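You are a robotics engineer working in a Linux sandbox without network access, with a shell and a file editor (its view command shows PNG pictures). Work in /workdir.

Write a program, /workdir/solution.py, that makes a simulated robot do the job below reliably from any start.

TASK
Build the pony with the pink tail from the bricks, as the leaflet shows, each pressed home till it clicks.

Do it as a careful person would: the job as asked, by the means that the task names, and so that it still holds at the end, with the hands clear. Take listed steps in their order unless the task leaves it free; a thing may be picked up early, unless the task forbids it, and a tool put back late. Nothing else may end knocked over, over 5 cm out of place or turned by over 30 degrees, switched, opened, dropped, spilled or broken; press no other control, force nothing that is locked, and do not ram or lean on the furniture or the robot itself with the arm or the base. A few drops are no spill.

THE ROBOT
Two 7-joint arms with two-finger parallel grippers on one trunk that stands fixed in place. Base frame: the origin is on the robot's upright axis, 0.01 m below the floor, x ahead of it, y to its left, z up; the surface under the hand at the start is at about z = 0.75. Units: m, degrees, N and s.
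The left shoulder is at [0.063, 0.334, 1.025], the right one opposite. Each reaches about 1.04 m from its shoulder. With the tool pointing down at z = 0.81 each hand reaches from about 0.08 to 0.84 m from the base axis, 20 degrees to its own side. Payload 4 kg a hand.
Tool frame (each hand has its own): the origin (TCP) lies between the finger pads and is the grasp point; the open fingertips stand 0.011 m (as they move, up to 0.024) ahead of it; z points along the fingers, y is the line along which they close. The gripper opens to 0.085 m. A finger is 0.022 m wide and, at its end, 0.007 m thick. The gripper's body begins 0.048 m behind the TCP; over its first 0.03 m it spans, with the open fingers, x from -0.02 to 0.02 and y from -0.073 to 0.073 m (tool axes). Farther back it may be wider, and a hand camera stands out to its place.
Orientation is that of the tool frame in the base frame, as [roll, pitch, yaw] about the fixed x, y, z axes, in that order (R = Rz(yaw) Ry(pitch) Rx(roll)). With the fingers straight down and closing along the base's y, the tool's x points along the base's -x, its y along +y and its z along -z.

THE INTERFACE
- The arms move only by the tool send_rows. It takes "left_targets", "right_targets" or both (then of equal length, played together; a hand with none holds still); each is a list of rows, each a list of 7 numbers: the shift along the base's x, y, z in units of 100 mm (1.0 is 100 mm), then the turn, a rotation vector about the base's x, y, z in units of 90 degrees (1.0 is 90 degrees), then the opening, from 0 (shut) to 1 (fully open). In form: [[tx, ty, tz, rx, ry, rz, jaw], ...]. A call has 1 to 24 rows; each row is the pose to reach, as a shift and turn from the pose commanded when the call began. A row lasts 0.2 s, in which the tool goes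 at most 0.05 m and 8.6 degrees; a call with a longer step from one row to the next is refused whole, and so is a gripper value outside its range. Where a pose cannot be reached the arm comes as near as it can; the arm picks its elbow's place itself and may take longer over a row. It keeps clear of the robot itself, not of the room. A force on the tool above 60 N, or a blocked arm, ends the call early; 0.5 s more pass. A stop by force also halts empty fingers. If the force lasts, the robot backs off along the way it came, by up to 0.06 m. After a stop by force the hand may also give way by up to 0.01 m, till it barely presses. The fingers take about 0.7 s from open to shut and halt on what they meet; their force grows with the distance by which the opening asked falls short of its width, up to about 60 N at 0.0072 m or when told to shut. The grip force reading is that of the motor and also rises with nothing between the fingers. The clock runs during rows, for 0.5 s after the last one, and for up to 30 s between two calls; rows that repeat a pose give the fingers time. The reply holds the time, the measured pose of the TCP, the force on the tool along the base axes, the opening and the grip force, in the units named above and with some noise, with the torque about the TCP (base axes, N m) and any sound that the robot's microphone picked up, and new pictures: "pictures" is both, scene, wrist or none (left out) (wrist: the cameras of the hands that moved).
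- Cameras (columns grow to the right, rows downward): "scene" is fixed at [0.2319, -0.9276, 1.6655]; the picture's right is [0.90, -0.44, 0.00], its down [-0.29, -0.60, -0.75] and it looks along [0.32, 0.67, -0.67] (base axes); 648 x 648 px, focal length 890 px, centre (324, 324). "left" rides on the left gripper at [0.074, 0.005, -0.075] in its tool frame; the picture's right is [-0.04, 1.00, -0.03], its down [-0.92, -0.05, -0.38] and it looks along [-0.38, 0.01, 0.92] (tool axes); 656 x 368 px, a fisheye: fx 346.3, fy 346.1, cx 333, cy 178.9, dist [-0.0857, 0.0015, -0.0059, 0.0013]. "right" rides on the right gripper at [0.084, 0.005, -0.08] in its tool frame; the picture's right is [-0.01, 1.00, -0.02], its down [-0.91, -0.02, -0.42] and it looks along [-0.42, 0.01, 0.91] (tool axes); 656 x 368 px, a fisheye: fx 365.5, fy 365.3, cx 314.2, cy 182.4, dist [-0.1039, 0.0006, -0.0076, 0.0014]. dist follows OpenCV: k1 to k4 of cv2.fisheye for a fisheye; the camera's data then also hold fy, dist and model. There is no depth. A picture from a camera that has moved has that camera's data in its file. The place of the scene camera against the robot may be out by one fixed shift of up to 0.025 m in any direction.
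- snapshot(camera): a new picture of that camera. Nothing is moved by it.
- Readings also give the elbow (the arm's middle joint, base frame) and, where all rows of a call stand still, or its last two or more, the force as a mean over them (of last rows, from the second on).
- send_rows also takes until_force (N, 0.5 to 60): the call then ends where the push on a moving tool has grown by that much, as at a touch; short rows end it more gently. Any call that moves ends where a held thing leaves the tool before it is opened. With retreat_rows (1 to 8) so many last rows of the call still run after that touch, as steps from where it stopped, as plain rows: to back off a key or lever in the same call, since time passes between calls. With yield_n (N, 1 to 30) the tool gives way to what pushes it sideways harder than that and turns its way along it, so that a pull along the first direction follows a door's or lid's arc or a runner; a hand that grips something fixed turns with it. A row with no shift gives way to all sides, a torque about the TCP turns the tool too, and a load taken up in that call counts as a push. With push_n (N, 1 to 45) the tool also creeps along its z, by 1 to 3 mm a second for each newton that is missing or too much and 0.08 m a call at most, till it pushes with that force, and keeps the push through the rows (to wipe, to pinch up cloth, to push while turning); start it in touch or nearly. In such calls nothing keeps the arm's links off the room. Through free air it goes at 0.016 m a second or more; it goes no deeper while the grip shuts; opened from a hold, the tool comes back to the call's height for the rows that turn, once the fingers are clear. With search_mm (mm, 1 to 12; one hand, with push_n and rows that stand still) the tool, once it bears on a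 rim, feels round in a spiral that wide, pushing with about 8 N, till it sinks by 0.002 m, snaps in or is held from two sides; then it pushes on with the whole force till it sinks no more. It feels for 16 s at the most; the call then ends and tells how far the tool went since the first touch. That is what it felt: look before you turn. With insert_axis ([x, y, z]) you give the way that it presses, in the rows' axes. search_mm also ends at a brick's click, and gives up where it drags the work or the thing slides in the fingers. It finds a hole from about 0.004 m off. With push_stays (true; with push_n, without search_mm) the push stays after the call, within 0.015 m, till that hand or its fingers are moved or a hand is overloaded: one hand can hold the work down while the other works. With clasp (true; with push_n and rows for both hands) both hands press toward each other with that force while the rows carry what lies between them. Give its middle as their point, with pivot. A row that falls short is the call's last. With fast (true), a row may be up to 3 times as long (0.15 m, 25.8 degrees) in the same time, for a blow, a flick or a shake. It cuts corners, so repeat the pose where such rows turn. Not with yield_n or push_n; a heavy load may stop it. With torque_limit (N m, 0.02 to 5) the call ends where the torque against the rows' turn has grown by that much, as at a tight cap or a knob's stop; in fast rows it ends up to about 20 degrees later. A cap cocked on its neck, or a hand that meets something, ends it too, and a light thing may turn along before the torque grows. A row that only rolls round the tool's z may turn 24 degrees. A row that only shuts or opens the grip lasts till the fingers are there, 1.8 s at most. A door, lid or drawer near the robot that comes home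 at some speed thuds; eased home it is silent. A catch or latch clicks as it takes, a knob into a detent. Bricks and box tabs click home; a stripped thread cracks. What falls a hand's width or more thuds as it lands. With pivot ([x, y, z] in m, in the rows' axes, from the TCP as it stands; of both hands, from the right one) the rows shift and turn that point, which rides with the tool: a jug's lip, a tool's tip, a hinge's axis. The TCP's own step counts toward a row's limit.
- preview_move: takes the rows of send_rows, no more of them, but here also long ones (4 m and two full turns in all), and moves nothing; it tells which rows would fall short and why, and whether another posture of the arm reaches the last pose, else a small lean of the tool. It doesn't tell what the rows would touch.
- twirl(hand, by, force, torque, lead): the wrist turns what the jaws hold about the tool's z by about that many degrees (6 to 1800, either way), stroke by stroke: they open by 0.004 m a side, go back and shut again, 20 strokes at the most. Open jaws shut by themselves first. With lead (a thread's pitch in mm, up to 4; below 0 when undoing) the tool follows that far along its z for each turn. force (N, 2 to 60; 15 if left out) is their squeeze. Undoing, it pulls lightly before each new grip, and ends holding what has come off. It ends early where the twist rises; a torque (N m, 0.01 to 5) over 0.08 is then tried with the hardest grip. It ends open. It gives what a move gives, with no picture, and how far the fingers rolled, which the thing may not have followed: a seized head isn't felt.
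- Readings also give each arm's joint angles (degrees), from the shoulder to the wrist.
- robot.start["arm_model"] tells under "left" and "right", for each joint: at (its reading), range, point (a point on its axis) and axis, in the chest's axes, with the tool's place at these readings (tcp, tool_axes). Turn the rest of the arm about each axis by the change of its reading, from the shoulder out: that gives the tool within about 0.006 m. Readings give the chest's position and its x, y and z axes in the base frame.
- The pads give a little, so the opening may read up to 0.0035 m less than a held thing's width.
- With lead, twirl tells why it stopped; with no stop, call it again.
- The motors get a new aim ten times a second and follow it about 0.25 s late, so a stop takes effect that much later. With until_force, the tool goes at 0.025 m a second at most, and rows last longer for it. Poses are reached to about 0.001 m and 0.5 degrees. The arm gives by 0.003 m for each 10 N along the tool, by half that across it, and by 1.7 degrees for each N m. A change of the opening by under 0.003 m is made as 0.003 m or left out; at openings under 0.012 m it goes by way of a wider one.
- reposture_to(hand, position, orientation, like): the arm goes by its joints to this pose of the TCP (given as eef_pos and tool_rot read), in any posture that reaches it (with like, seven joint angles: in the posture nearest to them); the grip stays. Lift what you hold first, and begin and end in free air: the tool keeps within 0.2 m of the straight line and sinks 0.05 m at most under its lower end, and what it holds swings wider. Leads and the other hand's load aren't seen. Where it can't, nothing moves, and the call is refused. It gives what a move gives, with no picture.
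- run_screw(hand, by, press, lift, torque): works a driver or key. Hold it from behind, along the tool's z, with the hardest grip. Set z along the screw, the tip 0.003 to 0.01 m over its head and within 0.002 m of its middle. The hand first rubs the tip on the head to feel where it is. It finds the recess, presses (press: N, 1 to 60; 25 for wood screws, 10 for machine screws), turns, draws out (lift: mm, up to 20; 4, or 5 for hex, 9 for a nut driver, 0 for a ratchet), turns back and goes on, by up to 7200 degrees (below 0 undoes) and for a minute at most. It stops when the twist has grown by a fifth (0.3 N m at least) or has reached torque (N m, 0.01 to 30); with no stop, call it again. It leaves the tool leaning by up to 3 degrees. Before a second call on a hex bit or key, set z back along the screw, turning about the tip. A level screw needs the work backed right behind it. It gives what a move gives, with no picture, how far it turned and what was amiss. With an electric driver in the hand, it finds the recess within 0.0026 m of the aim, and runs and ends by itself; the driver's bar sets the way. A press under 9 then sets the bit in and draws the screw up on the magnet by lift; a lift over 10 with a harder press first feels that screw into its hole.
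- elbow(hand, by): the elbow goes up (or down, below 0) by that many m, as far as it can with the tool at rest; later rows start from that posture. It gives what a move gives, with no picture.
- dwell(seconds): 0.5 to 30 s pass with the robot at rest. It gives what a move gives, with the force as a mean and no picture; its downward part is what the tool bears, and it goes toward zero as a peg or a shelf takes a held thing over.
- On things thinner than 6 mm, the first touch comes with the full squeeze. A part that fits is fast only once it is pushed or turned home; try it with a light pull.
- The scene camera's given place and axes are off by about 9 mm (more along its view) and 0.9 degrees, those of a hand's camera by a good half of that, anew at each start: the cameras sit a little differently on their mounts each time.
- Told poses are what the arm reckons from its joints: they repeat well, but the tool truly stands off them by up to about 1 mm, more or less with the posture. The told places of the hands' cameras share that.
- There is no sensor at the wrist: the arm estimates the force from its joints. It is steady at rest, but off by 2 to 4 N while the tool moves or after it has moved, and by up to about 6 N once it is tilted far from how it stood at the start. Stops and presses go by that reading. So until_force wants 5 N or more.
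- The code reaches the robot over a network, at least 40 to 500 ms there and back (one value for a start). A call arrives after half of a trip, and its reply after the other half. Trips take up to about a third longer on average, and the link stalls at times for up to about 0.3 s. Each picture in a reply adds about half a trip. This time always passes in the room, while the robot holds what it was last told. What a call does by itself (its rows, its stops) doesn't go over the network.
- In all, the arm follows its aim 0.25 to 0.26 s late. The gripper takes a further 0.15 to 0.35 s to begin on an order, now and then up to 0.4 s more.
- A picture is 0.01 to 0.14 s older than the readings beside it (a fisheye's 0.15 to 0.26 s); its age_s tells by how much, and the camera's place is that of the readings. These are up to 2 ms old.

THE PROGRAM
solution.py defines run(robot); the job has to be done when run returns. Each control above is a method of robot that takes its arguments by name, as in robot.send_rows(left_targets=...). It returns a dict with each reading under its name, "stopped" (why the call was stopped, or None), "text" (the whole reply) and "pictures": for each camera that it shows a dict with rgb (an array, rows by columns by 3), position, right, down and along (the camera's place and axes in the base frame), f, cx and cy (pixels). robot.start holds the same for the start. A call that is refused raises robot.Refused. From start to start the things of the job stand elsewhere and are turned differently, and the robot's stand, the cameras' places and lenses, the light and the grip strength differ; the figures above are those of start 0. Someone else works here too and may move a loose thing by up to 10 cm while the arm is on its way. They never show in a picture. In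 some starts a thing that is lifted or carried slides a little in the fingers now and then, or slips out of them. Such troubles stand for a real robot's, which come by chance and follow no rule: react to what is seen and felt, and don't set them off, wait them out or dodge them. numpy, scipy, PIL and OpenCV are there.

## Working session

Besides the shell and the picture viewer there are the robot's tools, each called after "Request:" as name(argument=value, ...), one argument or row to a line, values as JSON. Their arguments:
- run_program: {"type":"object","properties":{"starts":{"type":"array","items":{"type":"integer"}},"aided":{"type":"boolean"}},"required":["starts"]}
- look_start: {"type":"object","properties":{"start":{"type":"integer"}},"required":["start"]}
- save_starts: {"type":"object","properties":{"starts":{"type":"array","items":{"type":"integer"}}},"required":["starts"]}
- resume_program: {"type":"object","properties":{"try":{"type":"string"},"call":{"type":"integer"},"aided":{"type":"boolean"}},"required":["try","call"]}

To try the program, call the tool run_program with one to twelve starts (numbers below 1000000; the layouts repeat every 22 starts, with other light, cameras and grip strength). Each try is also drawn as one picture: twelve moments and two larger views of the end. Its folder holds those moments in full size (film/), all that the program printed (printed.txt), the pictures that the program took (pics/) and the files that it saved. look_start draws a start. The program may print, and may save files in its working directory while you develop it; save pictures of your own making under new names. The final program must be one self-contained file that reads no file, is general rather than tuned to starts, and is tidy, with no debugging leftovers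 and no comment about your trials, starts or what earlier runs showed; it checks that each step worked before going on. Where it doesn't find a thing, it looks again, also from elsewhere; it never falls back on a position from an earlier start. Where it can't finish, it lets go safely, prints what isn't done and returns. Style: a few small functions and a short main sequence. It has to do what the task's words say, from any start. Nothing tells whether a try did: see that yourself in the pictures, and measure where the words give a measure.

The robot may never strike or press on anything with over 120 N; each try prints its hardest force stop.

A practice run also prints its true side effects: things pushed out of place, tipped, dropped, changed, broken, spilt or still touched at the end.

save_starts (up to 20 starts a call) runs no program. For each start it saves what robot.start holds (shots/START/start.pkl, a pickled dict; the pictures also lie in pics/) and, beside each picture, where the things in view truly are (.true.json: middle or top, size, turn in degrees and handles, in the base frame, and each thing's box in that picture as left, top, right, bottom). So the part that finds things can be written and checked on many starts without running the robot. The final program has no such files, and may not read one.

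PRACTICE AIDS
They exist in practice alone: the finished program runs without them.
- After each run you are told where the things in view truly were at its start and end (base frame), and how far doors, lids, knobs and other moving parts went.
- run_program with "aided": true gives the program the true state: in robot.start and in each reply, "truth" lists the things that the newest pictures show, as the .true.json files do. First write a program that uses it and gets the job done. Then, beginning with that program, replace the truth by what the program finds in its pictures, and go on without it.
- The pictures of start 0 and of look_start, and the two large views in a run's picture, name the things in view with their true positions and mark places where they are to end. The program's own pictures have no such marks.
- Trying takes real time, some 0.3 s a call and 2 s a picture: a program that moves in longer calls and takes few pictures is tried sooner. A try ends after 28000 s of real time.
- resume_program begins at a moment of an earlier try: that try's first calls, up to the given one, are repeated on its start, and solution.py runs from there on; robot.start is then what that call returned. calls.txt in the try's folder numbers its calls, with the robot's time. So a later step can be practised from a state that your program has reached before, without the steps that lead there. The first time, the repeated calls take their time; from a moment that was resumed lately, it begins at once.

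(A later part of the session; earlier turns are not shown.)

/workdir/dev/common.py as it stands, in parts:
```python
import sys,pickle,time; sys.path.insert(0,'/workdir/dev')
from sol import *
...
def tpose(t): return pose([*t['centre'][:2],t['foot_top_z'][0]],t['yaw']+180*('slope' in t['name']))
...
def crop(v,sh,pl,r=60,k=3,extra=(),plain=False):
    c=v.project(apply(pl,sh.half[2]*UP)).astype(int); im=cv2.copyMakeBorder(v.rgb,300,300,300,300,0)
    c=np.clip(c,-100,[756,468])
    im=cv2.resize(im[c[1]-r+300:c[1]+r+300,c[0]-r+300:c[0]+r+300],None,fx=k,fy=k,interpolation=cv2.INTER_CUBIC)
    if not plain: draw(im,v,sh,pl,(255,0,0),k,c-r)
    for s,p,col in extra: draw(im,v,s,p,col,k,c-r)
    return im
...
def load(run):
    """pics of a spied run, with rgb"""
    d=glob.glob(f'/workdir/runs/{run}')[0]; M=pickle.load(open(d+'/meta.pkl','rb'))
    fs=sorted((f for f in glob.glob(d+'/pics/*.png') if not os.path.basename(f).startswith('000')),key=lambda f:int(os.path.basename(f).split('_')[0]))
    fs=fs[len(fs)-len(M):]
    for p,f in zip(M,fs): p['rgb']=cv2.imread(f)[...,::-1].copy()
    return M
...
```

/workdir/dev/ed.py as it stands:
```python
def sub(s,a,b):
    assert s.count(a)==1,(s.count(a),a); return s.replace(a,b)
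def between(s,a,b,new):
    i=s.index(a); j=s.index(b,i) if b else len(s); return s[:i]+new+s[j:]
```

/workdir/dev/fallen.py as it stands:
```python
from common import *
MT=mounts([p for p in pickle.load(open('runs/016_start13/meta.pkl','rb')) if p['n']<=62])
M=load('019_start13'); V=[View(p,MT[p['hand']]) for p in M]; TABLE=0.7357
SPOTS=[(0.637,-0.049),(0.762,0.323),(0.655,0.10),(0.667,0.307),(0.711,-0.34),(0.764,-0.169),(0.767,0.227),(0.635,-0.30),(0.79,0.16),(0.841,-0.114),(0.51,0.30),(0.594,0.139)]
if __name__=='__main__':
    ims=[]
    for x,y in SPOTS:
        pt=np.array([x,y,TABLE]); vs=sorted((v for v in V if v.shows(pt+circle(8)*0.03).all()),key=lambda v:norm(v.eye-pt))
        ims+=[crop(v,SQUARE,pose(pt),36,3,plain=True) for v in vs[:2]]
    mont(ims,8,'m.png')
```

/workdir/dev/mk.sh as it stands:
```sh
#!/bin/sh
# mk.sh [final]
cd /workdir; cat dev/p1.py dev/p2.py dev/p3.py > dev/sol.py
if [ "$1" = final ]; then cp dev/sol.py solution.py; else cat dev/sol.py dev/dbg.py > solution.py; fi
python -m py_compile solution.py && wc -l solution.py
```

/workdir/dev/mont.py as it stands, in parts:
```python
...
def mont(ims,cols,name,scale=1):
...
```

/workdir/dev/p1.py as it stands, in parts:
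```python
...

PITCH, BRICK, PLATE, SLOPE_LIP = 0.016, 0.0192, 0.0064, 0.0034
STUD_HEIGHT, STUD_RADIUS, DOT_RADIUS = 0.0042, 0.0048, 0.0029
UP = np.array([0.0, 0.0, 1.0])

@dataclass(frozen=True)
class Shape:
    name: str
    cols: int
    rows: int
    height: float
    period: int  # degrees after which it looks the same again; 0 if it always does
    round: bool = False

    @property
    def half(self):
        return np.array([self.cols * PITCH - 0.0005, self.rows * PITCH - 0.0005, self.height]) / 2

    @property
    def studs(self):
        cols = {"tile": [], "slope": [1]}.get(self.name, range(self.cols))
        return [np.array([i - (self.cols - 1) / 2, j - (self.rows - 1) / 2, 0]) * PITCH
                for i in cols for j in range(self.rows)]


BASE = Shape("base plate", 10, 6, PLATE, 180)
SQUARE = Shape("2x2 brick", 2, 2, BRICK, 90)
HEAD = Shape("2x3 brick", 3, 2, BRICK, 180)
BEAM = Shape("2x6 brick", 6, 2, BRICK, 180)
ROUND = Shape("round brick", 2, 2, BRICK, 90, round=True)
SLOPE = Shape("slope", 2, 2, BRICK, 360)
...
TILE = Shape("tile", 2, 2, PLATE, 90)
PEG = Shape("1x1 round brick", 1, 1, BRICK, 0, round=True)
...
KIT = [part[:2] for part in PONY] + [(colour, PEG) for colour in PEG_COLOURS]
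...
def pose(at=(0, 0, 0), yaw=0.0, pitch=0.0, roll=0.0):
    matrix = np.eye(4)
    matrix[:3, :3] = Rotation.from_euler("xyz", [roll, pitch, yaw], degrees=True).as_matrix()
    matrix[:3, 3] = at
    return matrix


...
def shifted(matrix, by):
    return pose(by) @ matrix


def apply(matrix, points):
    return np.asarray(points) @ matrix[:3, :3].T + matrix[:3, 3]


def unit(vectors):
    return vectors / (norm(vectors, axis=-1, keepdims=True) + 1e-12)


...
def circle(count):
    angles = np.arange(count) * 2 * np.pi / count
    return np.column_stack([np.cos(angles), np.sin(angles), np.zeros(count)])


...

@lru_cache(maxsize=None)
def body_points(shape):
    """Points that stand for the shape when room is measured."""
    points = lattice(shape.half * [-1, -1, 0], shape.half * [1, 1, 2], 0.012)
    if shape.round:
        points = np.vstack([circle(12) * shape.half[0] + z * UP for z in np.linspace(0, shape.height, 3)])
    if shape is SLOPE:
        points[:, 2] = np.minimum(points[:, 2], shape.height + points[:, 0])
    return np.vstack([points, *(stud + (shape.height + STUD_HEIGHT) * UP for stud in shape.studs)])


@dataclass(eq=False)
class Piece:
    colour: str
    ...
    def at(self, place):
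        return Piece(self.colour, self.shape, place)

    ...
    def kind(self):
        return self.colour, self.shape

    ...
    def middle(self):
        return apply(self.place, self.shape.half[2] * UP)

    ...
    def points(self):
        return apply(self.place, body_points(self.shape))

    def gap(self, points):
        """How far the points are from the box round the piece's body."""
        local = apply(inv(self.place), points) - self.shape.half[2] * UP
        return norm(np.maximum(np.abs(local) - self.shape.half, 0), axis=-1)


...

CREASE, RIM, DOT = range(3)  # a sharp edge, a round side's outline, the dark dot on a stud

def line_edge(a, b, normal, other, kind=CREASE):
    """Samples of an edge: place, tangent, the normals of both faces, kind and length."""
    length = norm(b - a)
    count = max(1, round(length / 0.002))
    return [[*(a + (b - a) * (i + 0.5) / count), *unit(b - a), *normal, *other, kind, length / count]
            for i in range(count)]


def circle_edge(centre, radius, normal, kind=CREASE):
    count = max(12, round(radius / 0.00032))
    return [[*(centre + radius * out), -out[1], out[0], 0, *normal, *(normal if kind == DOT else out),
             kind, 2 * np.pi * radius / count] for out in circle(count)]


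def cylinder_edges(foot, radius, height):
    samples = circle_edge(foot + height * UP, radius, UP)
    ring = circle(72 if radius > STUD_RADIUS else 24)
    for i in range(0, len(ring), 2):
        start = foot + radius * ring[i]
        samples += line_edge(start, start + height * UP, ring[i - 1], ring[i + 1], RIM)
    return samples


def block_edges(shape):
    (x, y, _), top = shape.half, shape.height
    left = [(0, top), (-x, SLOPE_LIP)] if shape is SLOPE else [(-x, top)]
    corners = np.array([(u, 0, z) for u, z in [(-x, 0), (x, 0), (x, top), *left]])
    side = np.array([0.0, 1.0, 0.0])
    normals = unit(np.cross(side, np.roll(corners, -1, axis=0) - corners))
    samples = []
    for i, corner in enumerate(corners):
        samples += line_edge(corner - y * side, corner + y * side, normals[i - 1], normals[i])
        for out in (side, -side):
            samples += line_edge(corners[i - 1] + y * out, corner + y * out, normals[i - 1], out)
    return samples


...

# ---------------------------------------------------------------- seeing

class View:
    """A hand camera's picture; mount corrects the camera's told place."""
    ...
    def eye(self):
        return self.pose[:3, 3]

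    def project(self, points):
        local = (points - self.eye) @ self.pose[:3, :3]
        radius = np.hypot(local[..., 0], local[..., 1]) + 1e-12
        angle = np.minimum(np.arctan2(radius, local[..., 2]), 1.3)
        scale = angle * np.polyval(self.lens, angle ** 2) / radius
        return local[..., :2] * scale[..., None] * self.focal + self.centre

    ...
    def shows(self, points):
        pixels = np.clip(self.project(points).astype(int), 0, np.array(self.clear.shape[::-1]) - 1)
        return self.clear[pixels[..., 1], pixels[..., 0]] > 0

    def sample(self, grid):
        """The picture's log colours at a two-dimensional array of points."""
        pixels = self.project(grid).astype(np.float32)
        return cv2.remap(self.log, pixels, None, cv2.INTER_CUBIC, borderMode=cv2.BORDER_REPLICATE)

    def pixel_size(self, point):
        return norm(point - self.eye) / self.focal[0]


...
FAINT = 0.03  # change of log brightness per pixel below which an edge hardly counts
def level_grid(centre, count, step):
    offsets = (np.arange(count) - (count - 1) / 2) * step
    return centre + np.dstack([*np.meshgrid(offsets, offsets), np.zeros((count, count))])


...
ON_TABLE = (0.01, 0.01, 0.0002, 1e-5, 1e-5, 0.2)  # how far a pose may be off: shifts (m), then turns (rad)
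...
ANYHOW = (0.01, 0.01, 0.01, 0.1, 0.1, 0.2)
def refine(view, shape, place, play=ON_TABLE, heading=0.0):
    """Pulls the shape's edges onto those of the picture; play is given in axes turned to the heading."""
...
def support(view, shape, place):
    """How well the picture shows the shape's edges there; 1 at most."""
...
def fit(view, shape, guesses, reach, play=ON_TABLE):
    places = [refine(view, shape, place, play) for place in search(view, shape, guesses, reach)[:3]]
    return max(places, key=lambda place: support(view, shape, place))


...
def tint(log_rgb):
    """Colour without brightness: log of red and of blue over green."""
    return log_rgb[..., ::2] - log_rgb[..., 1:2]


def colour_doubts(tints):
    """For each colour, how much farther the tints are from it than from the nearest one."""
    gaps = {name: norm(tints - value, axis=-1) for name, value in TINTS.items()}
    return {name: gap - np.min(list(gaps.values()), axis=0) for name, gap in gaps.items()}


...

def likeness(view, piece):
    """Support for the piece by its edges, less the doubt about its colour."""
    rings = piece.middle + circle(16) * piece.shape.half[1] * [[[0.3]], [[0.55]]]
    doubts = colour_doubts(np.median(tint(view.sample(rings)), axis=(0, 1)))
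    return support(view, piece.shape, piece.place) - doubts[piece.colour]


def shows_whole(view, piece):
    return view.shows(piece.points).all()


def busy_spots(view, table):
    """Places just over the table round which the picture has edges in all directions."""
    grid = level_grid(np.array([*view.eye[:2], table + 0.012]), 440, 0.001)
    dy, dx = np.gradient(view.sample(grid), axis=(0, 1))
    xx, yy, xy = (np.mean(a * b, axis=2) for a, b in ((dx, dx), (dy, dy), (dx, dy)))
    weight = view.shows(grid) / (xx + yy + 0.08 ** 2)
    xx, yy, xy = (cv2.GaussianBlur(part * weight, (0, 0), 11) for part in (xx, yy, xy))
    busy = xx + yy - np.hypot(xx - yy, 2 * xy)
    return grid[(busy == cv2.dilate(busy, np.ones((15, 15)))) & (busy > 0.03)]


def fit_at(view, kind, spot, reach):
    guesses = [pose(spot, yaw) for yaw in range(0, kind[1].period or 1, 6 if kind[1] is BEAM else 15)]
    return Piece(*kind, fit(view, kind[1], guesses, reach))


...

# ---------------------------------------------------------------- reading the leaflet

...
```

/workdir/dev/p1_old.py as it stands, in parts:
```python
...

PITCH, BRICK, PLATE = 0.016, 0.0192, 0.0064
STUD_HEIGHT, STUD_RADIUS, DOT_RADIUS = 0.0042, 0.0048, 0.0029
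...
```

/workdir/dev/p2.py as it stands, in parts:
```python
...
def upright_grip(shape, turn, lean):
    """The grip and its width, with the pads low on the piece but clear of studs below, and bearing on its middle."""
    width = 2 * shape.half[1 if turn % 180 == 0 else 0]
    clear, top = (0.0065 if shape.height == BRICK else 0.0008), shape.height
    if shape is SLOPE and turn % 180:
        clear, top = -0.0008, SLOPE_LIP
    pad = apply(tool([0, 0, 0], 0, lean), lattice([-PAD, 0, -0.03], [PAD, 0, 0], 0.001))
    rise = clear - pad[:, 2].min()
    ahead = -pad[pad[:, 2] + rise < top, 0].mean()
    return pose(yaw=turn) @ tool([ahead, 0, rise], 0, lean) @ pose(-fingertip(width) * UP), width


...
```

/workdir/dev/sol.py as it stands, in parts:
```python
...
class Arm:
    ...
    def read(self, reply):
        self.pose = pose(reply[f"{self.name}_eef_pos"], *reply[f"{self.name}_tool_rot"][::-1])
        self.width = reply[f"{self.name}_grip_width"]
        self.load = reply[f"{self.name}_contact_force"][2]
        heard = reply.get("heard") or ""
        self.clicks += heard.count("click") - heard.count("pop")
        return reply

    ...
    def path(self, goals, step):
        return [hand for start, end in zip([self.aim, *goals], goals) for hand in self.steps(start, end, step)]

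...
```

```bash
cd /workdir && for i in 1 2 3; do cp dev/p$i.py dev/p${i}_v2.py; done && cat > /tmp/e.py <<'EOF'
import sys; sys.path.insert(0,'/workdir/dev')
from ed import *
s=open('dev/p1.py').read()
s=sub(s,'''    def gap(self, points):''','''    @property
    def foot(self):
        """The point under its middle that is level with its lowest one."""
        return np.array([*self.middle[:2], self.points[:, 2].min()])

    def set_on(self, spot, turn=0):
        return self.at(pose(spot, turn) @ shifted(self.place, -self.foot))

    def gap(self, points):''')
s=sub(s,'''@dataclass(eq=False)
class Piece:''','''def rests(shape):
    """The turns with which the shape can lie on a table: upright, upside down, and on its sides."""
    sides = [pose(pitch=90) @ pose(yaw=side) for side in range(0, shape.period or 1, 30 if shape.round else 90)]
    return [pose(), pose(pitch=-136 if shape is SLOPE else 180), *sides]


@dataclass(eq=False)
class Piece:''')
s=sub(s,"CREASE, RIM, DOT = range(3)  # a sharp edge, a round side's outline, the dark dot on a stud","CREASE, RIM, HOLE = range(3)  # a sharp edge, a round side's outline, the edge of a dark hollow")
s=between(s,'def circle_edge','def cylinder_edges','''def circle_edge(centre, radius, normal, kind=CREASE):
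    count = max(12, round(radius / 0.00032))
    return [[*(centre + radius * out), *np.cross(normal, out), *normal, *(normal if kind == HOLE else out),
             kind, 2 * np.pi * radius / count] for out in circle(count)]


''')
s=between(s,'@lru_cache(maxsize=None)\ndef edge_model','# ---------------------------------------------------------------- seeing','''def underside_edges(shape):
    corners = (shape.half - WALL) * [[1, 1, 0], [1, -1, 0], [-1, -1, 0], [-1, 1, 0]]
    samples = sum((line_edge(corners[i - 1], corners[i], -UP, -UP, HOLE) for i in range(4)), [])
    if shape.round:
        samples = circle_edge(0 * UP, shape.half[0] - WALL, -UP, HOLE)
    for col in range(1, shape.cols):
        samples += circle_edge([(col - shape.cols / 2) * PITCH, 0, 0], STUD_RADIUS, -UP, HOLE)
    return samples


@lru_cache(maxsize=None)
def edge_model(shape):
    if shape.round:
        radius = shape.half[0]
        samples = cylinder_edges(0 * UP, radius, shape.height) + circle_edge(0 * UP, radius, -UP)
    else:
        samples = block_edges(shape)
    for stud in shape.studs:
        foot = stud + shape.height * UP
        samples += circle_edge(foot + STUD_HEIGHT * UP, DOT_RADIUS, UP, HOLE)
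        samples += cylinder_edges(foot, STUD_RADIUS, STUD_HEIGHT)
    return np.array(samples + underside_edges(shape))


def visible_edges(shape, place, eye):
    """Points, tangents, lengths, and masks for holes and for stud sides, of the edges seen from eye."""
    model = edge_model(shape)
    sight = unit(apply(inv(place), eye) - model[:, :3])
    hole, stud = model[:, 12] == HOLE, model[:, 2] > shape.height + 1e-6
    first, second = (np.sum(sight * model[:, i:i + 3], axis=1) > 0.35 * hole for i in (6, 9))
    seen = np.where(model[:, 12] == RIM, first ^ second, first | second) & (~stud | (sight[:, 2] > -0.2))
    model = model[seen]
    return apply(place, model[:, :3]), model[:, 3:6] @ place[:3, :3].T, model[:, 13], hole[seen], (stud & ~hole)[seen]


''')
s=sub(s,'STUD_HEIGHT, STUD_RADIUS, DOT_RADIUS = 0.0042, 0.0048, 0.0029','STUD_HEIGHT, STUD_RADIUS, DOT_RADIUS, WALL = 0.0042, 0.0048, 0.0029, 0.0026')
s=s.replace('dots','holes')
s=between(s,'def likeness','def shows_whole','''@dataclass(frozen=True)
class Lie:
    """How the pieces that are looked for may lie."""
    rests: slice
    play: tuple
    least: float  # the likeness from which a sighting counts


STANDING = Lie(slice(1), ON_TABLE, 0.45)
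FALLEN = Lie(slice(None), ON_TABLE, 0.45)
PERCHED = Lie(slice(None), ANYHOW, 0.3)
SPOT_HEIGHT = 0.012


def likeness(view, piece):
    """Support for the piece by its edges, less the doubt about its colour."""
    rings = apply(piece.place, piece.shape.half[2] * UP + circle(16) * piece.shape.half[1] * [[[0.3]], [[0.55]]])
    doubts = colour_doubts(np.median(tint(view.sample(rings)), axis=(0, 1)))
    return support(view, piece.shape, piece.place) - doubts[piece.colour]


''')
s=sub(s,'table + 0.012]), 440','table + SPOT_HEIGHT]), 440')
s=between(s,'def fit_at','# ---------------------------------------------------------------- reading the leaflet','''def spots_on_table(views, known):
    """Pairs of a view and a busy spot in it, clear of the known pieces; the first of these is the base plate."""
    return [(view, spot) for view in views for spot in busy_spots(view, known[0].foot[2])
            if spot[0] > 0.42 and abs(spot[1]) < 0.55 and all(piece.gap(spot) > 0.006 for piece in known)]


def spots_on_pieces(views, known, colour):
    """Likewise for the places over the known pieces that have the colour in all views that show them."""
    tops = [apply(piece.place, level_grid((piece.shape.height + STUD_HEIGHT + SPOT_HEIGHT - 0.001) * UP, 23, 0.008))
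            for piece in known]
    spots = np.vstack([top[piece.gap(top) < 0.02] for top, piece in zip(tops, known)])
    shown, wrong = [], 0
    for view in views:
        sights = spots + unit(view.eye - spots) * np.arange(0, 0.15, 0.005)[:, None, None]
        shown.append(view.shows(spots) & np.all([piece.gap(sights) > 0.003 for piece in known], axis=(0, 1)))
        wrong |= shown[-1] & (colour_doubts(tint(view.sample(spots[None] - 0.006 * UP)[0]))[colour] > 0.15)
    return [(view, spot) for view, mask in zip(views, shown) for spot in spots[mask & (wrong == 0)]]


def nearest_pairs(pairs):
    """Keeps, for each spot, the two views that have it most squarely below them."""
    chosen = []
    for view, spot in sorted(pairs, key=lambda pair: norm(pair[0].eye - pair[1])):
        if view.shows(spot + circle(8) * 0.025).all() and sum(norm(spot - other) < 0.02 for _, other in chosen) < 2:
            chosen.append((view, spot))
    return chosen


def fits_at(view, kind, foot, lie):
    """For each way in which a piece of that kind may lie, its best fit near the foot."""
    shape = kind[1]
    for turn in rests(shape)[lie.rests]:
        yaws = range(0, (shape.period or 1) if abs(turn[2, 2]) > 0.9 else 360, 6 if shape is BEAM else 15)
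        guesses = [Piece(*kind, turn).set_on(foot, yaw).place for yaw in yaws]
        yield Piece(*kind, fit(view, shape, guesses, max(shape.half[0], 0.012), lie.play))


def sightings(view, spot, kinds, lie):
    """The pieces of these kinds that the picture seems to show at the spot."""
    doubts = colour_doubts(tint(view.sample(spot + circle(8)[None] * 0.006)))
    kinds = [kind for kind in kinds if np.median(doubts[kind[0]]) < 0.15 or lie is PERCHED]
    return [piece for kind in kinds for piece in fits_at(view, kind, spot - SPOT_HEIGHT * UP, lie)
            if shows_whole(view, piece) and likeness(view, piece) > lie.least]


def find_pieces(views, wanted, known, lie):
    """Those of the wanted kinds of pieces on which two pictures agree, clear of the known pieces."""
    rated = []
    pairs = spots_on_pieces(views, known, wanted[0][0]) if lie is PERCHED else spots_on_table(views, known)
    for view, spot in nearest_pairs(pairs):
        for piece in sightings(view, spot, set(wanted), lie):
            second = max((likeness(other, piece.at(refine(other, piece.shape, piece.place)))
                          for other in views if other is not view and shows_whole(other, piece)), default=0)
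            if second > lie.least - 0.1:
                size = visible_edges(piece.shape, piece.place, view.eye)[2].sum()
                rated.append(((likeness(view, piece) + second + 0.2 - 2 * lie.least) * size, piece))
    found, wanted = [], list(wanted)
    for _, piece in sorted(rated, key=lambda entry: -entry[0]):
        apart = all(min(piece.gap(other.middle), other.gap(piece.middle)) > 0.006 for other in found + known)
        if apart and piece.kind in wanted:
            found.append(piece)
            wanted.remove(piece.kind)
    return found


''')
open('dev/p1.py','w').write(s)
EOF
python /tmp/e.py && dev/mk.sh && cat > dev/t_fall.py <<'EOF'
from fallen import *
KINDS=[('white',SQUARE),('white',SQUARE),('white',HEAD),('yellow',TILE),('red',PEG),('yellow',PEG),('yellow',PEG),('pink',SLOPE),('pink',SLOPE),('pink',ROUND),('white',SQUARE),('white',BEAM)]
ims=[]
for (x,y),k in zip(SPOTS,KINDS):
    pt=np.array([x,y,TABLE]); vs=sorted((v for v in V if v.shows(pt+circle(8)*0.03).all()),key=lambda v:norm(v.eye-pt)); o=''
    for v in vs[:3:2]:
        t=time.time(); F=list(fits_at(v,k,pt,FALLEN)); L=[likeness(v,f) for f in F]; o+=f' {np.round(L,2)} {time.time()-t:.1f}s'
        ims.append(crop(v,k[1],F[np.argmax(L)].place,36,3))
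    print(k[0],k[1].name,o)
mont(ims,8,'m.png')
EOF
python dev/t_fall.py
```

```text
1327 solution.py
white 2x2 brick  [0.47 0.89 0.47] 0.2s [0.45 0.8  0.59] 0.1s
white 2x2 brick  [0.49 0.76 0.42] 0.1s [0.5  0.81 0.58] 0.1s
white 2x3 brick  [0.38 0.9  0.44 0.49] 0.3s [0.35 0.81 0.46 0.48] 0.3s
yellow tile  [0.83 0.86 0.45] 0.1s [0.79 0.83 0.44] 0.1s
red 1x1 round brick  [0.28 0.39 0.7 ] 0.1s [0.38 0.36 0.61] 0.1s
yellow 1x1 round brick  [0.39 0.44 0.53] 0.1s [0.25 0.33 0.59] 0.1s
yellow 1x1 round brick  [0.26 0.32 0.55] 0.1s [0.19 0.17 0.5 ] 0.1s
pink slope  [0.33 0.25 0.4  0.33 0.31 0.31] 0.4s [0.23 0.24 0.38 0.23 0.29 0.27] 0.4s
pink slope  [0.26 0.22 0.34 0.62 0.51 0.35] 0.4s [0.25 0.23 0.39 0.63 0.53 0.46] 0.4s
pink round brick  [0.21 0.29 0.38 0.42 0.49] 0.3s [0.19 0.24 0.5  0.47 0.56] 0.3s
white 2x2 brick  [0.16 0.21 0.31] 0.1s [0.18 0.2  0.38] 0.1s
white 2x6 brick  [0.23 0.42 0.2  0.42] 1.0s [0.24 0.4  0.22 0.51] 1.1s
```

View /workdir/m.png

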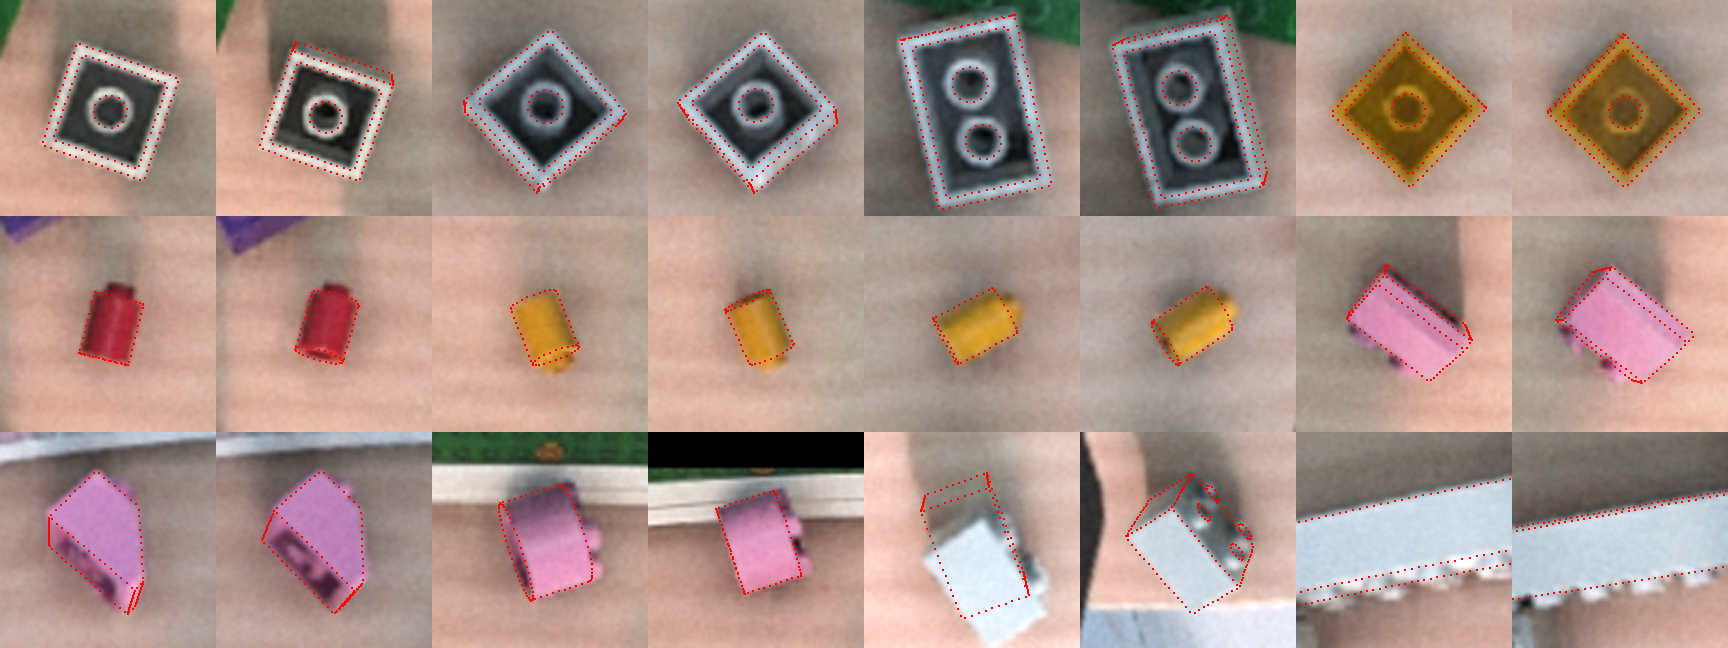

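```bash
cd /workdir && cat > /tmp/e.py <<'EOF'
import sys; sys.path.insert(0,'/workdir/dev')
from ed import *
s=open('dev/p1.py').read()
s=sub(s,'''    model = model[seen]
''','''    nearer = model[:, :3] + PITCH * sight
    low = stud & (nearer[:, 2] < shape.height + STUD_HEIGHT)
    for other in shape.studs if low.any() else []:
        seen &= ~low | (norm((nearer - other)[:, :2], axis=1) > 0.006)
    model = model[seen]
''')
open('dev/p1.py','w').write(s)
EOF
python /tmp/e.py && dev/mk.sh && sed -i 's/(0.51,0.30)/(0.497,0.297)/' dev/fallen.py && python dev/t_fall.py && cat dev/t_det.py
```

```text
1331 solution.py
white 2x2 brick  [0.47 0.89 0.46] 0.2s [0.45 0.8  0.59] 0.1s
white 2x2 brick  [0.49 0.76 0.42] 0.1s [0.5  0.81 0.58] 0.1s
white 2x3 brick  [0.38 0.9  0.5  0.42] 0.3s [0.35 0.81 0.49 0.49] 0.3s
yellow tile  [0.83 0.86 0.45] 0.1s [0.79 0.83 0.44] 0.1s
red 1x1 round brick  [0.28 0.39 0.7 ] 0.1s [0.38 0.36 0.61] 0.1s
yellow 1x1 round brick  [0.39 0.44 0.53] 0.1s [0.25 0.33 0.59] 0.1s
yellow 1x1 round brick  [0.26 0.32 0.55] 0.1s [0.19 0.17 0.5 ] 0.1s
pink slope  [0.33 0.25 0.4  0.34 0.31 0.28] 0.4s [0.23 0.24 0.38 0.23 0.29 0.28] 0.4s
pink slope  [0.26 0.22 0.34 0.62 0.51 0.36] 0.4s [0.25 0.23 0.39 0.63 0.53 0.46] 0.4s
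pink round brick  [0.21 0.29 0.44 0.46 0.49] 0.3s [0.19 0.24 0.55 0.53 0.61] 0.3s
white 2x2 brick  [0.19 0.21 0.31] 0.1s [0.14 0.23 0.38] 0.1s
white 2x6 brick  [0.23 0.42 0.35 0.28] 1.0s [0.24 0.4  0.29 0.6 ] 1.0s
from common import *
from multiprocessing import Pool
PEGS=pickle.load(open('data/pegs.pkl','rb'))
def job(s):
    P,T=pickle.load(open(f'data/{s}.pkl','rb')); t0=time.time()
    V=[View(p,CAL[s,p['hand']][0]) for p in P if p['tag']=='survey']; B=CAL[s,'right'][1]
    F=find_pieces(V,KIT,B[2,3],[Piece('green',BASE,B)]); o=f'{s} {time.time()-t0:.0f}s '; ok=[]
    for t in [Piece(*kind(t),tpose(t)) for t in T[1:]]+[Piece(c,PEG,p) for c,p in PEGS[s]]:
        m=[f for f in F if f.kind==t.kind and norm(f.middle-t.middle)<0.005 and f.place[2,2]>0.9 and abs(wrap(yaw_of(f.place)-yaw_of(t.place),f.shape.period or 1))<6]
        ok+=m
        if not m: o+=f'\n   MISSING {t} {t.middle.round(2)}'
    for f in F:
        if f not in ok: o+=f'\n   WRONG {f} {f.middle.round(2)} {f.place[2,:3].round(1)}'
    return o
if __name__=='__main__':
    cv2.setNumThreads(1)
    print(' '.join(Pool(2).map(job,[s for s in STARTS if s not in(5,7)])))
```

```bash
cd /workdir && cat > dev/v.py <<'EOF'
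from fallen import *
def votes(view,shape,place):
    points, tangents, lengths, _, _ = visible_edges(shape, place, view.eye)
    across = unit(np.cross(points - view.eye, tangents)); along = unit(np.cross(points - view.eye, across))
    probes = np.stack([across, -across, along, -along], axis=1) * view.pixel_size(place[:3, 3]) / 2
    values = view.sample(points[:, None] + probes)
    over, beside = (np.mean((values[:, i] - values[:, i + 1]) ** 2, axis=1) for i in (0, 2))
    return points,(over - beside) / (over + beside + FAINT ** 2)
ims=[]
for (x,y),k in [(SPOTS[10],('white',SQUARE)),(SPOTS[7],('pink',SLOPE)),(SPOTS[11],('white',BEAM))]:
    pt=np.array([x,y,TABLE]); vs=sorted((v for v in V if v.shows(pt+circle(8)*0.03).all()),key=lambda v:norm(v.eye-pt))[:5]
    C=[f for v in vs for f in fits_at(v,k,pt,FALLEN)]
    f=max(C,key=lambda f:sum(support(v,k[1],refine(v,k[1],f.place)) for v in vs)); print(f.middle.round(3),f.place[2,:3].round(1))
    for v in vs:
        pl=refine(v,k[1],f.place); im=crop(v,k[1],pl,36,5,plain=True); c=v.project(apply(pl,k[1].half[2]*UP)).astype(int)-36
        for q,w in zip(*votes(v,k[1],pl)): cv2.circle(im,((v.project(q)-c+0.5)*5).astype(int),2,(0,200,0) if w>0.4 else (255,0,0) if w<-0.1 else (0,0,255),-1)
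        cv2.putText(im,'%.2f'%support(v,k[1],pl),(5,20),0,0.7,(0,0,0),2); ims.append(im)
mont(ims,5,'m.png')
EOF
python dev/v.py
```

```text
[0.499 0.298 0.751] [-1. -0. -0.]
[ 0.636 -0.299  0.751] [-1. -0.  0.]
[0.605 0.157 0.751] [0. 1. 0.]
```

View /workdir/m.png

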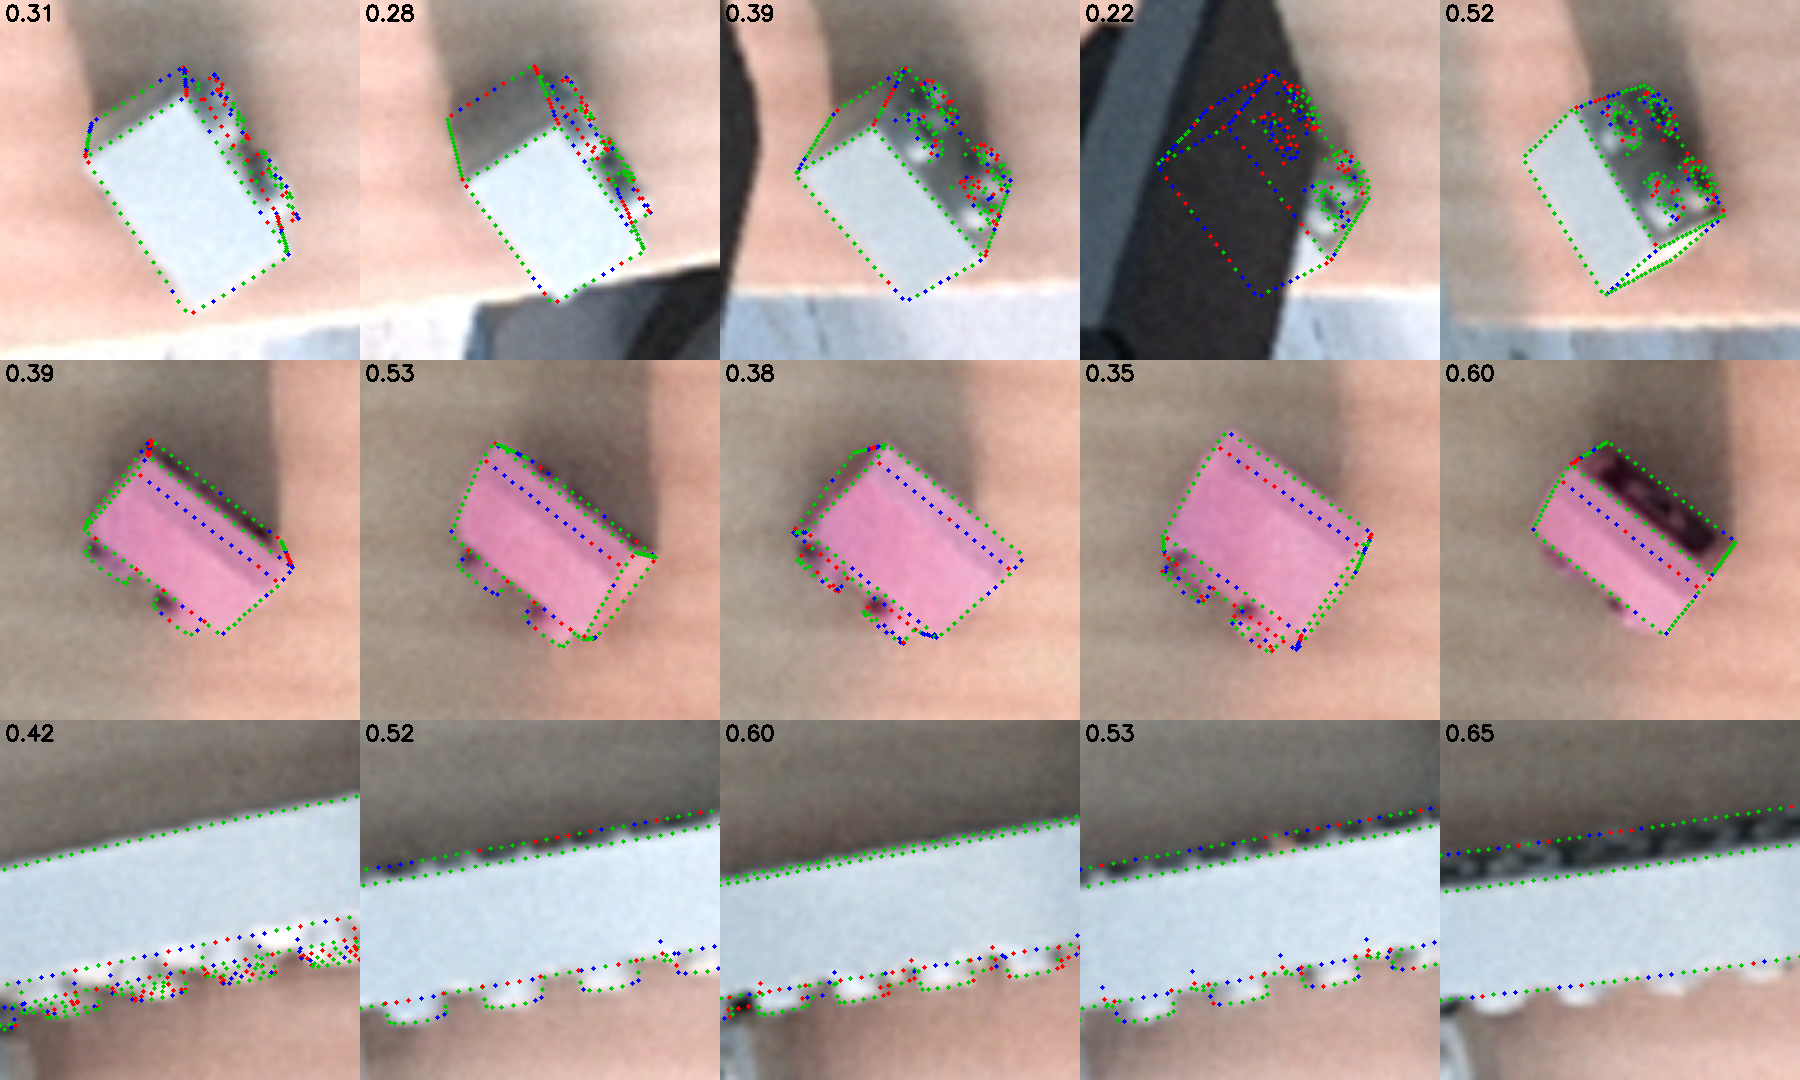

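```bash
cd /workdir && cat > /tmp/e.py <<'EOF'
import sys; sys.path.insert(0,'/workdir/dev')
from ed import *
s=open('dev/p1.py').read()
s=between(s,'    nearer = model[:, :3] + PITCH * sight','# ---------------------------------------------------------------- seeing','''    lengths = model[:, 13] * norm(np.cross(sight, model[:, 3:6]), axis=1) * np.where(stud & (sight[:, 2] < 0.5), 0.4, 1)
    parts = apply(place, model[:, :3]), model[:, 3:6] @ place[:3, :3].T, lengths, hole, stud & ~hole
    return [part[seen] for part in parts]


''')
open('dev/p1.py','w').write(s)
EOF
python /tmp/e.py && dev/mk.sh && python dev/t_fall.py && cat > dev/v.py <<'EOF'
from fallen import *
import sol,inspect
cases=[]
for (x,y) in SPOTS[7:9]:
    pt=np.array([x,y,TABLE]); vs=sorted((v for v in V if v.shows(pt+circle(8)*0.03).all()),key=lambda v:norm(v.eye-pt))[:5]
    f=max(fits_at(vs[1],('pink',SLOPE),pt,FALLEN),key=lambda f:likeness(vs[1],f)); cases.append([(v,f.place) for v in vs])
up=[]
for r in ('020_start11','020_start20','020_start21','020_start23','020_start25'):
    for p in load(r):
        v=View(p,p['mount'])
        for t in p['truth'] or []:
            if 'slope' in t['name'] and t['centre'][2]<0.77 and norm(v.eye-t['centre'])<0.22 and p['width']>0.04 and p['n']>62 and shows_whole(v,Piece('',SLOPE,tpose(t))): up.append((v,tpose(t)))
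cases.append(up); print(len(up))
src=inspect.getsource(sol.block_edges)
for top in (0,-0.001,-0.003):
  for lip in (0.0034,0.005,0.0058,0.0064,0.007):
    sol.SLOPE_LIP=lip; exec(src.replace('[(0, top)',f'[({top}, top)'),sol.__dict__); sol.edge_model.cache_clear()
    print(top,lip,[round(float(np.mean([support(v,SLOPE,refine(v,SLOPE,pl)) for v,pl in c])),3) for c in cases])
EOF
python dev/v.py
```

```text
1328 solution.py
white 2x2 brick  [0.52 0.89 0.49] 0.1s [0.5  0.85 0.52] 0.1s
white 2x2 brick  [0.49 0.81 0.52] 0.1s [0.49 0.82 0.63] 0.1s
white 2x3 brick  [0.47 0.9  0.57 0.47] 0.3s [0.34 0.82 0.55 0.5 ] 0.3s
yellow tile  [ 0.86  0.87 -0.19] 0.1s [ 0.78  0.83 -0.21] 0.1s
red 1x1 round brick  [0.23 0.26 0.75] 0.1s [0.29 0.32 0.66] 0.1s
yellow 1x1 round brick  [0.32 0.37 0.59] 0.1s [0.22 0.26 0.66] 0.1s
yellow 1x1 round brick  [0.25 0.3  0.6 ] 0.1s [0.26 0.21 0.55] 0.1s
pink slope  [0.37 0.27 0.52 0.38 0.47 0.44] 0.4s [0.23 0.25 0.38 0.32 0.33 0.29] 0.4s
pink slope  [0.26 0.22 0.3  0.61 0.51 0.35] 0.4s [0.24 0.22 0.39 0.66 0.55 0.47] 0.4s
pink round brick  [0.22 0.27 0.52 0.55 0.58] 0.3s [0.21 0.26 0.61 0.6  0.64] 0.3s
white 2x2 brick  [0.19 0.19 0.39] 0.2s [0.17 0.23 0.47] 0.2s
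white 2x6 brick  [0.23 0.43 0.27 0.5 ] 1.1s [0.24 0.4  0.24 0.63] 1.1s
36
0 0.0034 [0.473, 0.539, 0.693]
0 0.005 [0.51, 0.579, 0.705]
0 0.0058 [0.563, 0.594, 0.707]
0 0.0064 [0.564, 0.602, 0.708]
0 0.007 [0.545, 0.602, 0.709]
-0.001 0.0034 [0.469, 0.536, 0.664]
-0.001 0.005 [0.502, 0.577, 0.676]
-0.001 0.0058 [0.554, 0.595, 0.68]
-0.001 0.0064 [0.558, 0.6, 0.682]
-0.001 0.007 [0.539, 0.595, 0.682]
-0.003 0.0034 [0.451, 0.519, 0.654]
-0.003 0.005 [0.476, 0.546, 0.666]
-0.003 0.0058 [0.528, 0.565, 0.67]
-0.003 0.0064 [0.539, 0.571, 0.669]
-0.003 0.007 [0.527, 0.565, 0.668]
```

```bash
cd /workdir && cat > /tmp/e.py <<'EOF'
import sys; sys.path.insert(0,'/workdir/dev')
from ed import *
s=open('dev/p1.py').read()
s=sub(s,'PITCH, BRICK, PLATE, SLOPE_LIP = 0.016, 0.0192, 0.0064, 0.0034','PITCH, BRICK, PLATE = 0.016, 0.0192, 0.0064')
s=sub(s,'(-x, SLOPE_LIP)','(-x, PLATE)')
s=sub(s,'shape.height + points[:, 0])','BRICK + points[:, 0] * (BRICK - PLATE) / PITCH)')
s=sub(s,'-136','-141')
s=between(s,'@dataclass(frozen=True)\nclass Lie','def likeness','''SPOT_HEIGHT = 0.012  # over the surface, of the places at which pieces are looked for


''')
s=between(s,'def fits_at','    found, wanted = [], list(wanted)','''def fits_at(view, kind, foot, play=ON_TABLE):
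    """For each way in which a piece of that kind can lie, its best fit near the foot."""
    shape = kind[1]
    for turn in rests(shape):
        yaws = range(0, (shape.period or 1) if abs(turn[2, 2]) > 0.9 else 360, 6 if shape is BEAM else 15)
        guesses = [Piece(*kind, turn).set_on(foot, yaw).place for yaw in yaws]
        yield Piece(*kind, fit(view, shape, guesses, max(shape.half[0], 0.012), play))


def sightings(pairs, kind, play):
    """Pairs of a view and a piece of that kind that it may show, for pairs of a view and a spot."""
    for view, spot in pairs:
        if np.median(colour_doubts(tint(view.sample(spot - 0.004 * UP + circle(8)[None] * 0.005)))[kind[0]]) < 0.15:
            yield from ((view, piece) for piece in fits_at(view, kind, spot - SPOT_HEIGHT * UP, play))


def find_pieces(views, wanted, known, thorough=False):
    """Those of the wanted kinds of pieces on which two pictures agree, clear of the known pieces.

    A thorough search makes do with poorer fits, and takes in what lies on the known pieces.
    """
    rated, least = [], 0.3 if thorough else 0.48
    pairs = nearest_pairs(spots_on_table(views, known))
    for kind in dict.fromkeys(wanted):
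        perches = nearest_pairs(spots_on_pieces(views, known, kind[0])) if thorough else []
        for view, piece in [*sightings(pairs, kind, ON_TABLE), *sightings(perches, kind, ANYHOW)]:
            if shows_whole(view, piece) and (first := likeness(view, piece)) > least:
                second = max((likeness(other, piece.at(refine(other, piece.shape, piece.place)))
                              for other in views if other is not view and shows_whole(other, piece)), default=0)
                size = visible_edges(piece.shape, piece.place, view.eye)[2].sum()
                if second > least - 0.1:
                    rated.append(((first + second - 0.75) * size, piece))
''')
open('dev/p1.py','w').write(s)
s=open('dev/p2.py').read()
s=sub(s,'clear, top = -0.0008, SLOPE_LIP','clear, top = 0.0008, PLATE')
open('dev/p2.py','w').write(s)
s=open('dev/t_det.py').read()
s=sub(s,'KIT,B[2,3],','KIT,')
open('dev/t_det.py','w').write(s)
EOF
python /tmp/e.py && dev/mk.sh && time python dev/t_det.py; cat > dev/t_fall2.py <<'EOF'
from fallen import *
t=time.time(); B=Piece('green',BASE,refine(V[5],BASE,pose([0.718,0.05,TABLE],-107)))
F=find_pieces(V[:12],KIT,[B]); print(time.time()-t,len(F))
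for f in F: print(f,f.middle[:2].round(3),f.place[2,:3].round(1),end='; ')
EOF
python dev/t_fall2.py
```

```text
1321 solution.py
Still running in the background as job /tmp/bash_jobs.1000/7c59371fd80a (pid 5528).
```

```bash
cat /tmp/bash_jobs.1000/7c59371fd80a/stdout /tmp/bash_jobs.1000/7c59371fd80a/stderr; top -bn1 | head -12; env | grep -i thread
```

```text
1321 solution.py
top - 17:25:42 up  5:45,  0 users,  load average: 1.03, 1.48, 1.55
Tasks: 91 total, 2 running, 89 sleep, 0 d-sleep, 0 stopped, 0 zombie
%Cpu(s): 47.5 us,  2.5 sy,  0.0 ni, 47.5 id,  2.5 wa,  0.0 hi,  0.0 si,  0.0 st 
MiB Mem :   3983.7 total,   3218.1 free,    495.1 used,    506.9 buff/cache     
MiB Swap:      0.0 total,      0.0 free,      0.0 used.   3488.6 avail Mem 

  PID USER      PR  NI    VIRT    RES    SHR S  %CPU  %MEM     TIME+ COMMAND
 5541 agent     20   0  527652 132828  22644 R  99.3   3.3  19:42.62 python3.13
    1 root      10 -10   65848  13540  10084 S   5.0   0.3   0:53.89 process_a+
    2 root      20   0       0      0      0 S   0.0   0.0   0:00.00 kthreadd
    3 root      20   0       0      0      0 S   0.0   0.0   0:00.00 pool_work+
    4 root       0 -20       0      0      0 I   0.0   0.0   0:00.00 kworker/R+
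```

```bash
cat /tmp/bash_jobs.1000/7c59371fd80a/stdout /tmp/bash_jobs.1000/7c59371fd80a/stderr
```

```text
1321 solution.py
0 277s 
   MISSING yellow tile [0.66 0.03 0.75]
   WRONG yellow tile [0.66 0.03 0.75] [ 0.  0. -1.] 2 250s 
   MISSING yellow tile [0.69 0.26 0.75]
   WRONG yellow tile [0.69 0.26 0.75] [-0. -0. -1.] 8 183s 
   MISSING yellow tile [0.51 0.19 0.75]
   WRONG yellow tile [0.51 0.19 0.75] [-0. -0. -1.] 10 259s 
   MISSING yellow tile [0.74 0.38 0.75]
   WRONG yellow tile [0.75 0.38 0.75] [-0.  0. -1.] 12 197s 
   MISSING yellow tile [0.62 0.31 0.75]
   WRONG yellow tile [0.62 0.31 0.75] [-0.  0. -1.] 13 249s 
   MISSING yellow tile [0.6  0.34 0.74]
   WRONG yellow tile [0.59 0.34 0.74] [-0.  0. -1.] 15 201s 
   MISSING yellow tile [0.72 0.15 0.74]
   WRONG yellow tile [0.72 0.15 0.74] [ 0. -0. -1.] 18 258s 
   MISSING yellow tile [0.65 0.22 0.74]
   WRONG yellow tile [0.65 0.21 0.74] [ 0. -0. -1.] 19 226s 
   MISSING yellow tile [0.69 0.36 0.75]
   WRONG yellow tile [0.69 0.36 0.75] [-0.  0. -1.] 33 237s 
   MISSING yellow tile [0.63 0.31 0.75]
   WRONG yellow tile [0.63 0.31 0.75] [-0.  0. -1.]
408.26647901535034 18
white 2x3 brick [0.657 0.104] [-0. -0. -1.]; white 2x2 brick [0.758 0.322] [ 0. -0. -1.]; white 2x2 brick [ 0.635 -0.05 ] [-0.  0. -1.]; yellow tile [0.665 0.305] [-0. -0. -1.]; purple 2x2 brick [ 0.565 -0.083] [ 0. -0.  1.]; teal plate [0.718 0.229] [-0. -0.  1.]; purple 2x2 brick [ 0.758 -0.31 ] [ 0. -0.  1.]; white 2x6 brick [0.606 0.157] [-0.  1. -0.]; white 2x2 brick [0.566 0.203] [0. 0. 1.]; pink round brick [ 0.583 -0.177] [ 0. -0.  1.]; pink slope [0.792 0.162] [0. 1. 0.]; blue 1x1 round brick [ 0.838 -0.303] [-0.  0.  1.]; pink slope [ 0.635 -0.3  ] [-1.  0. -0.]; red 1x1 round brick [ 0.712 -0.34 ] [-1.  0.  0.]; pink round brick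 [ 0.842 -0.12 ] [-0.5  0.9  0. ]; yellow 1x1 round brick [ 0.772 -0.166] [-1. -0. -0.]; white slope [0.5   0.297] [ 1. -0. -0.]; yellow 1x1 round brick [0.771 0.222] [-1. -0. -0.]; 
real	22m31.333s
user	37m46.927s
sys	0m52.883s
```

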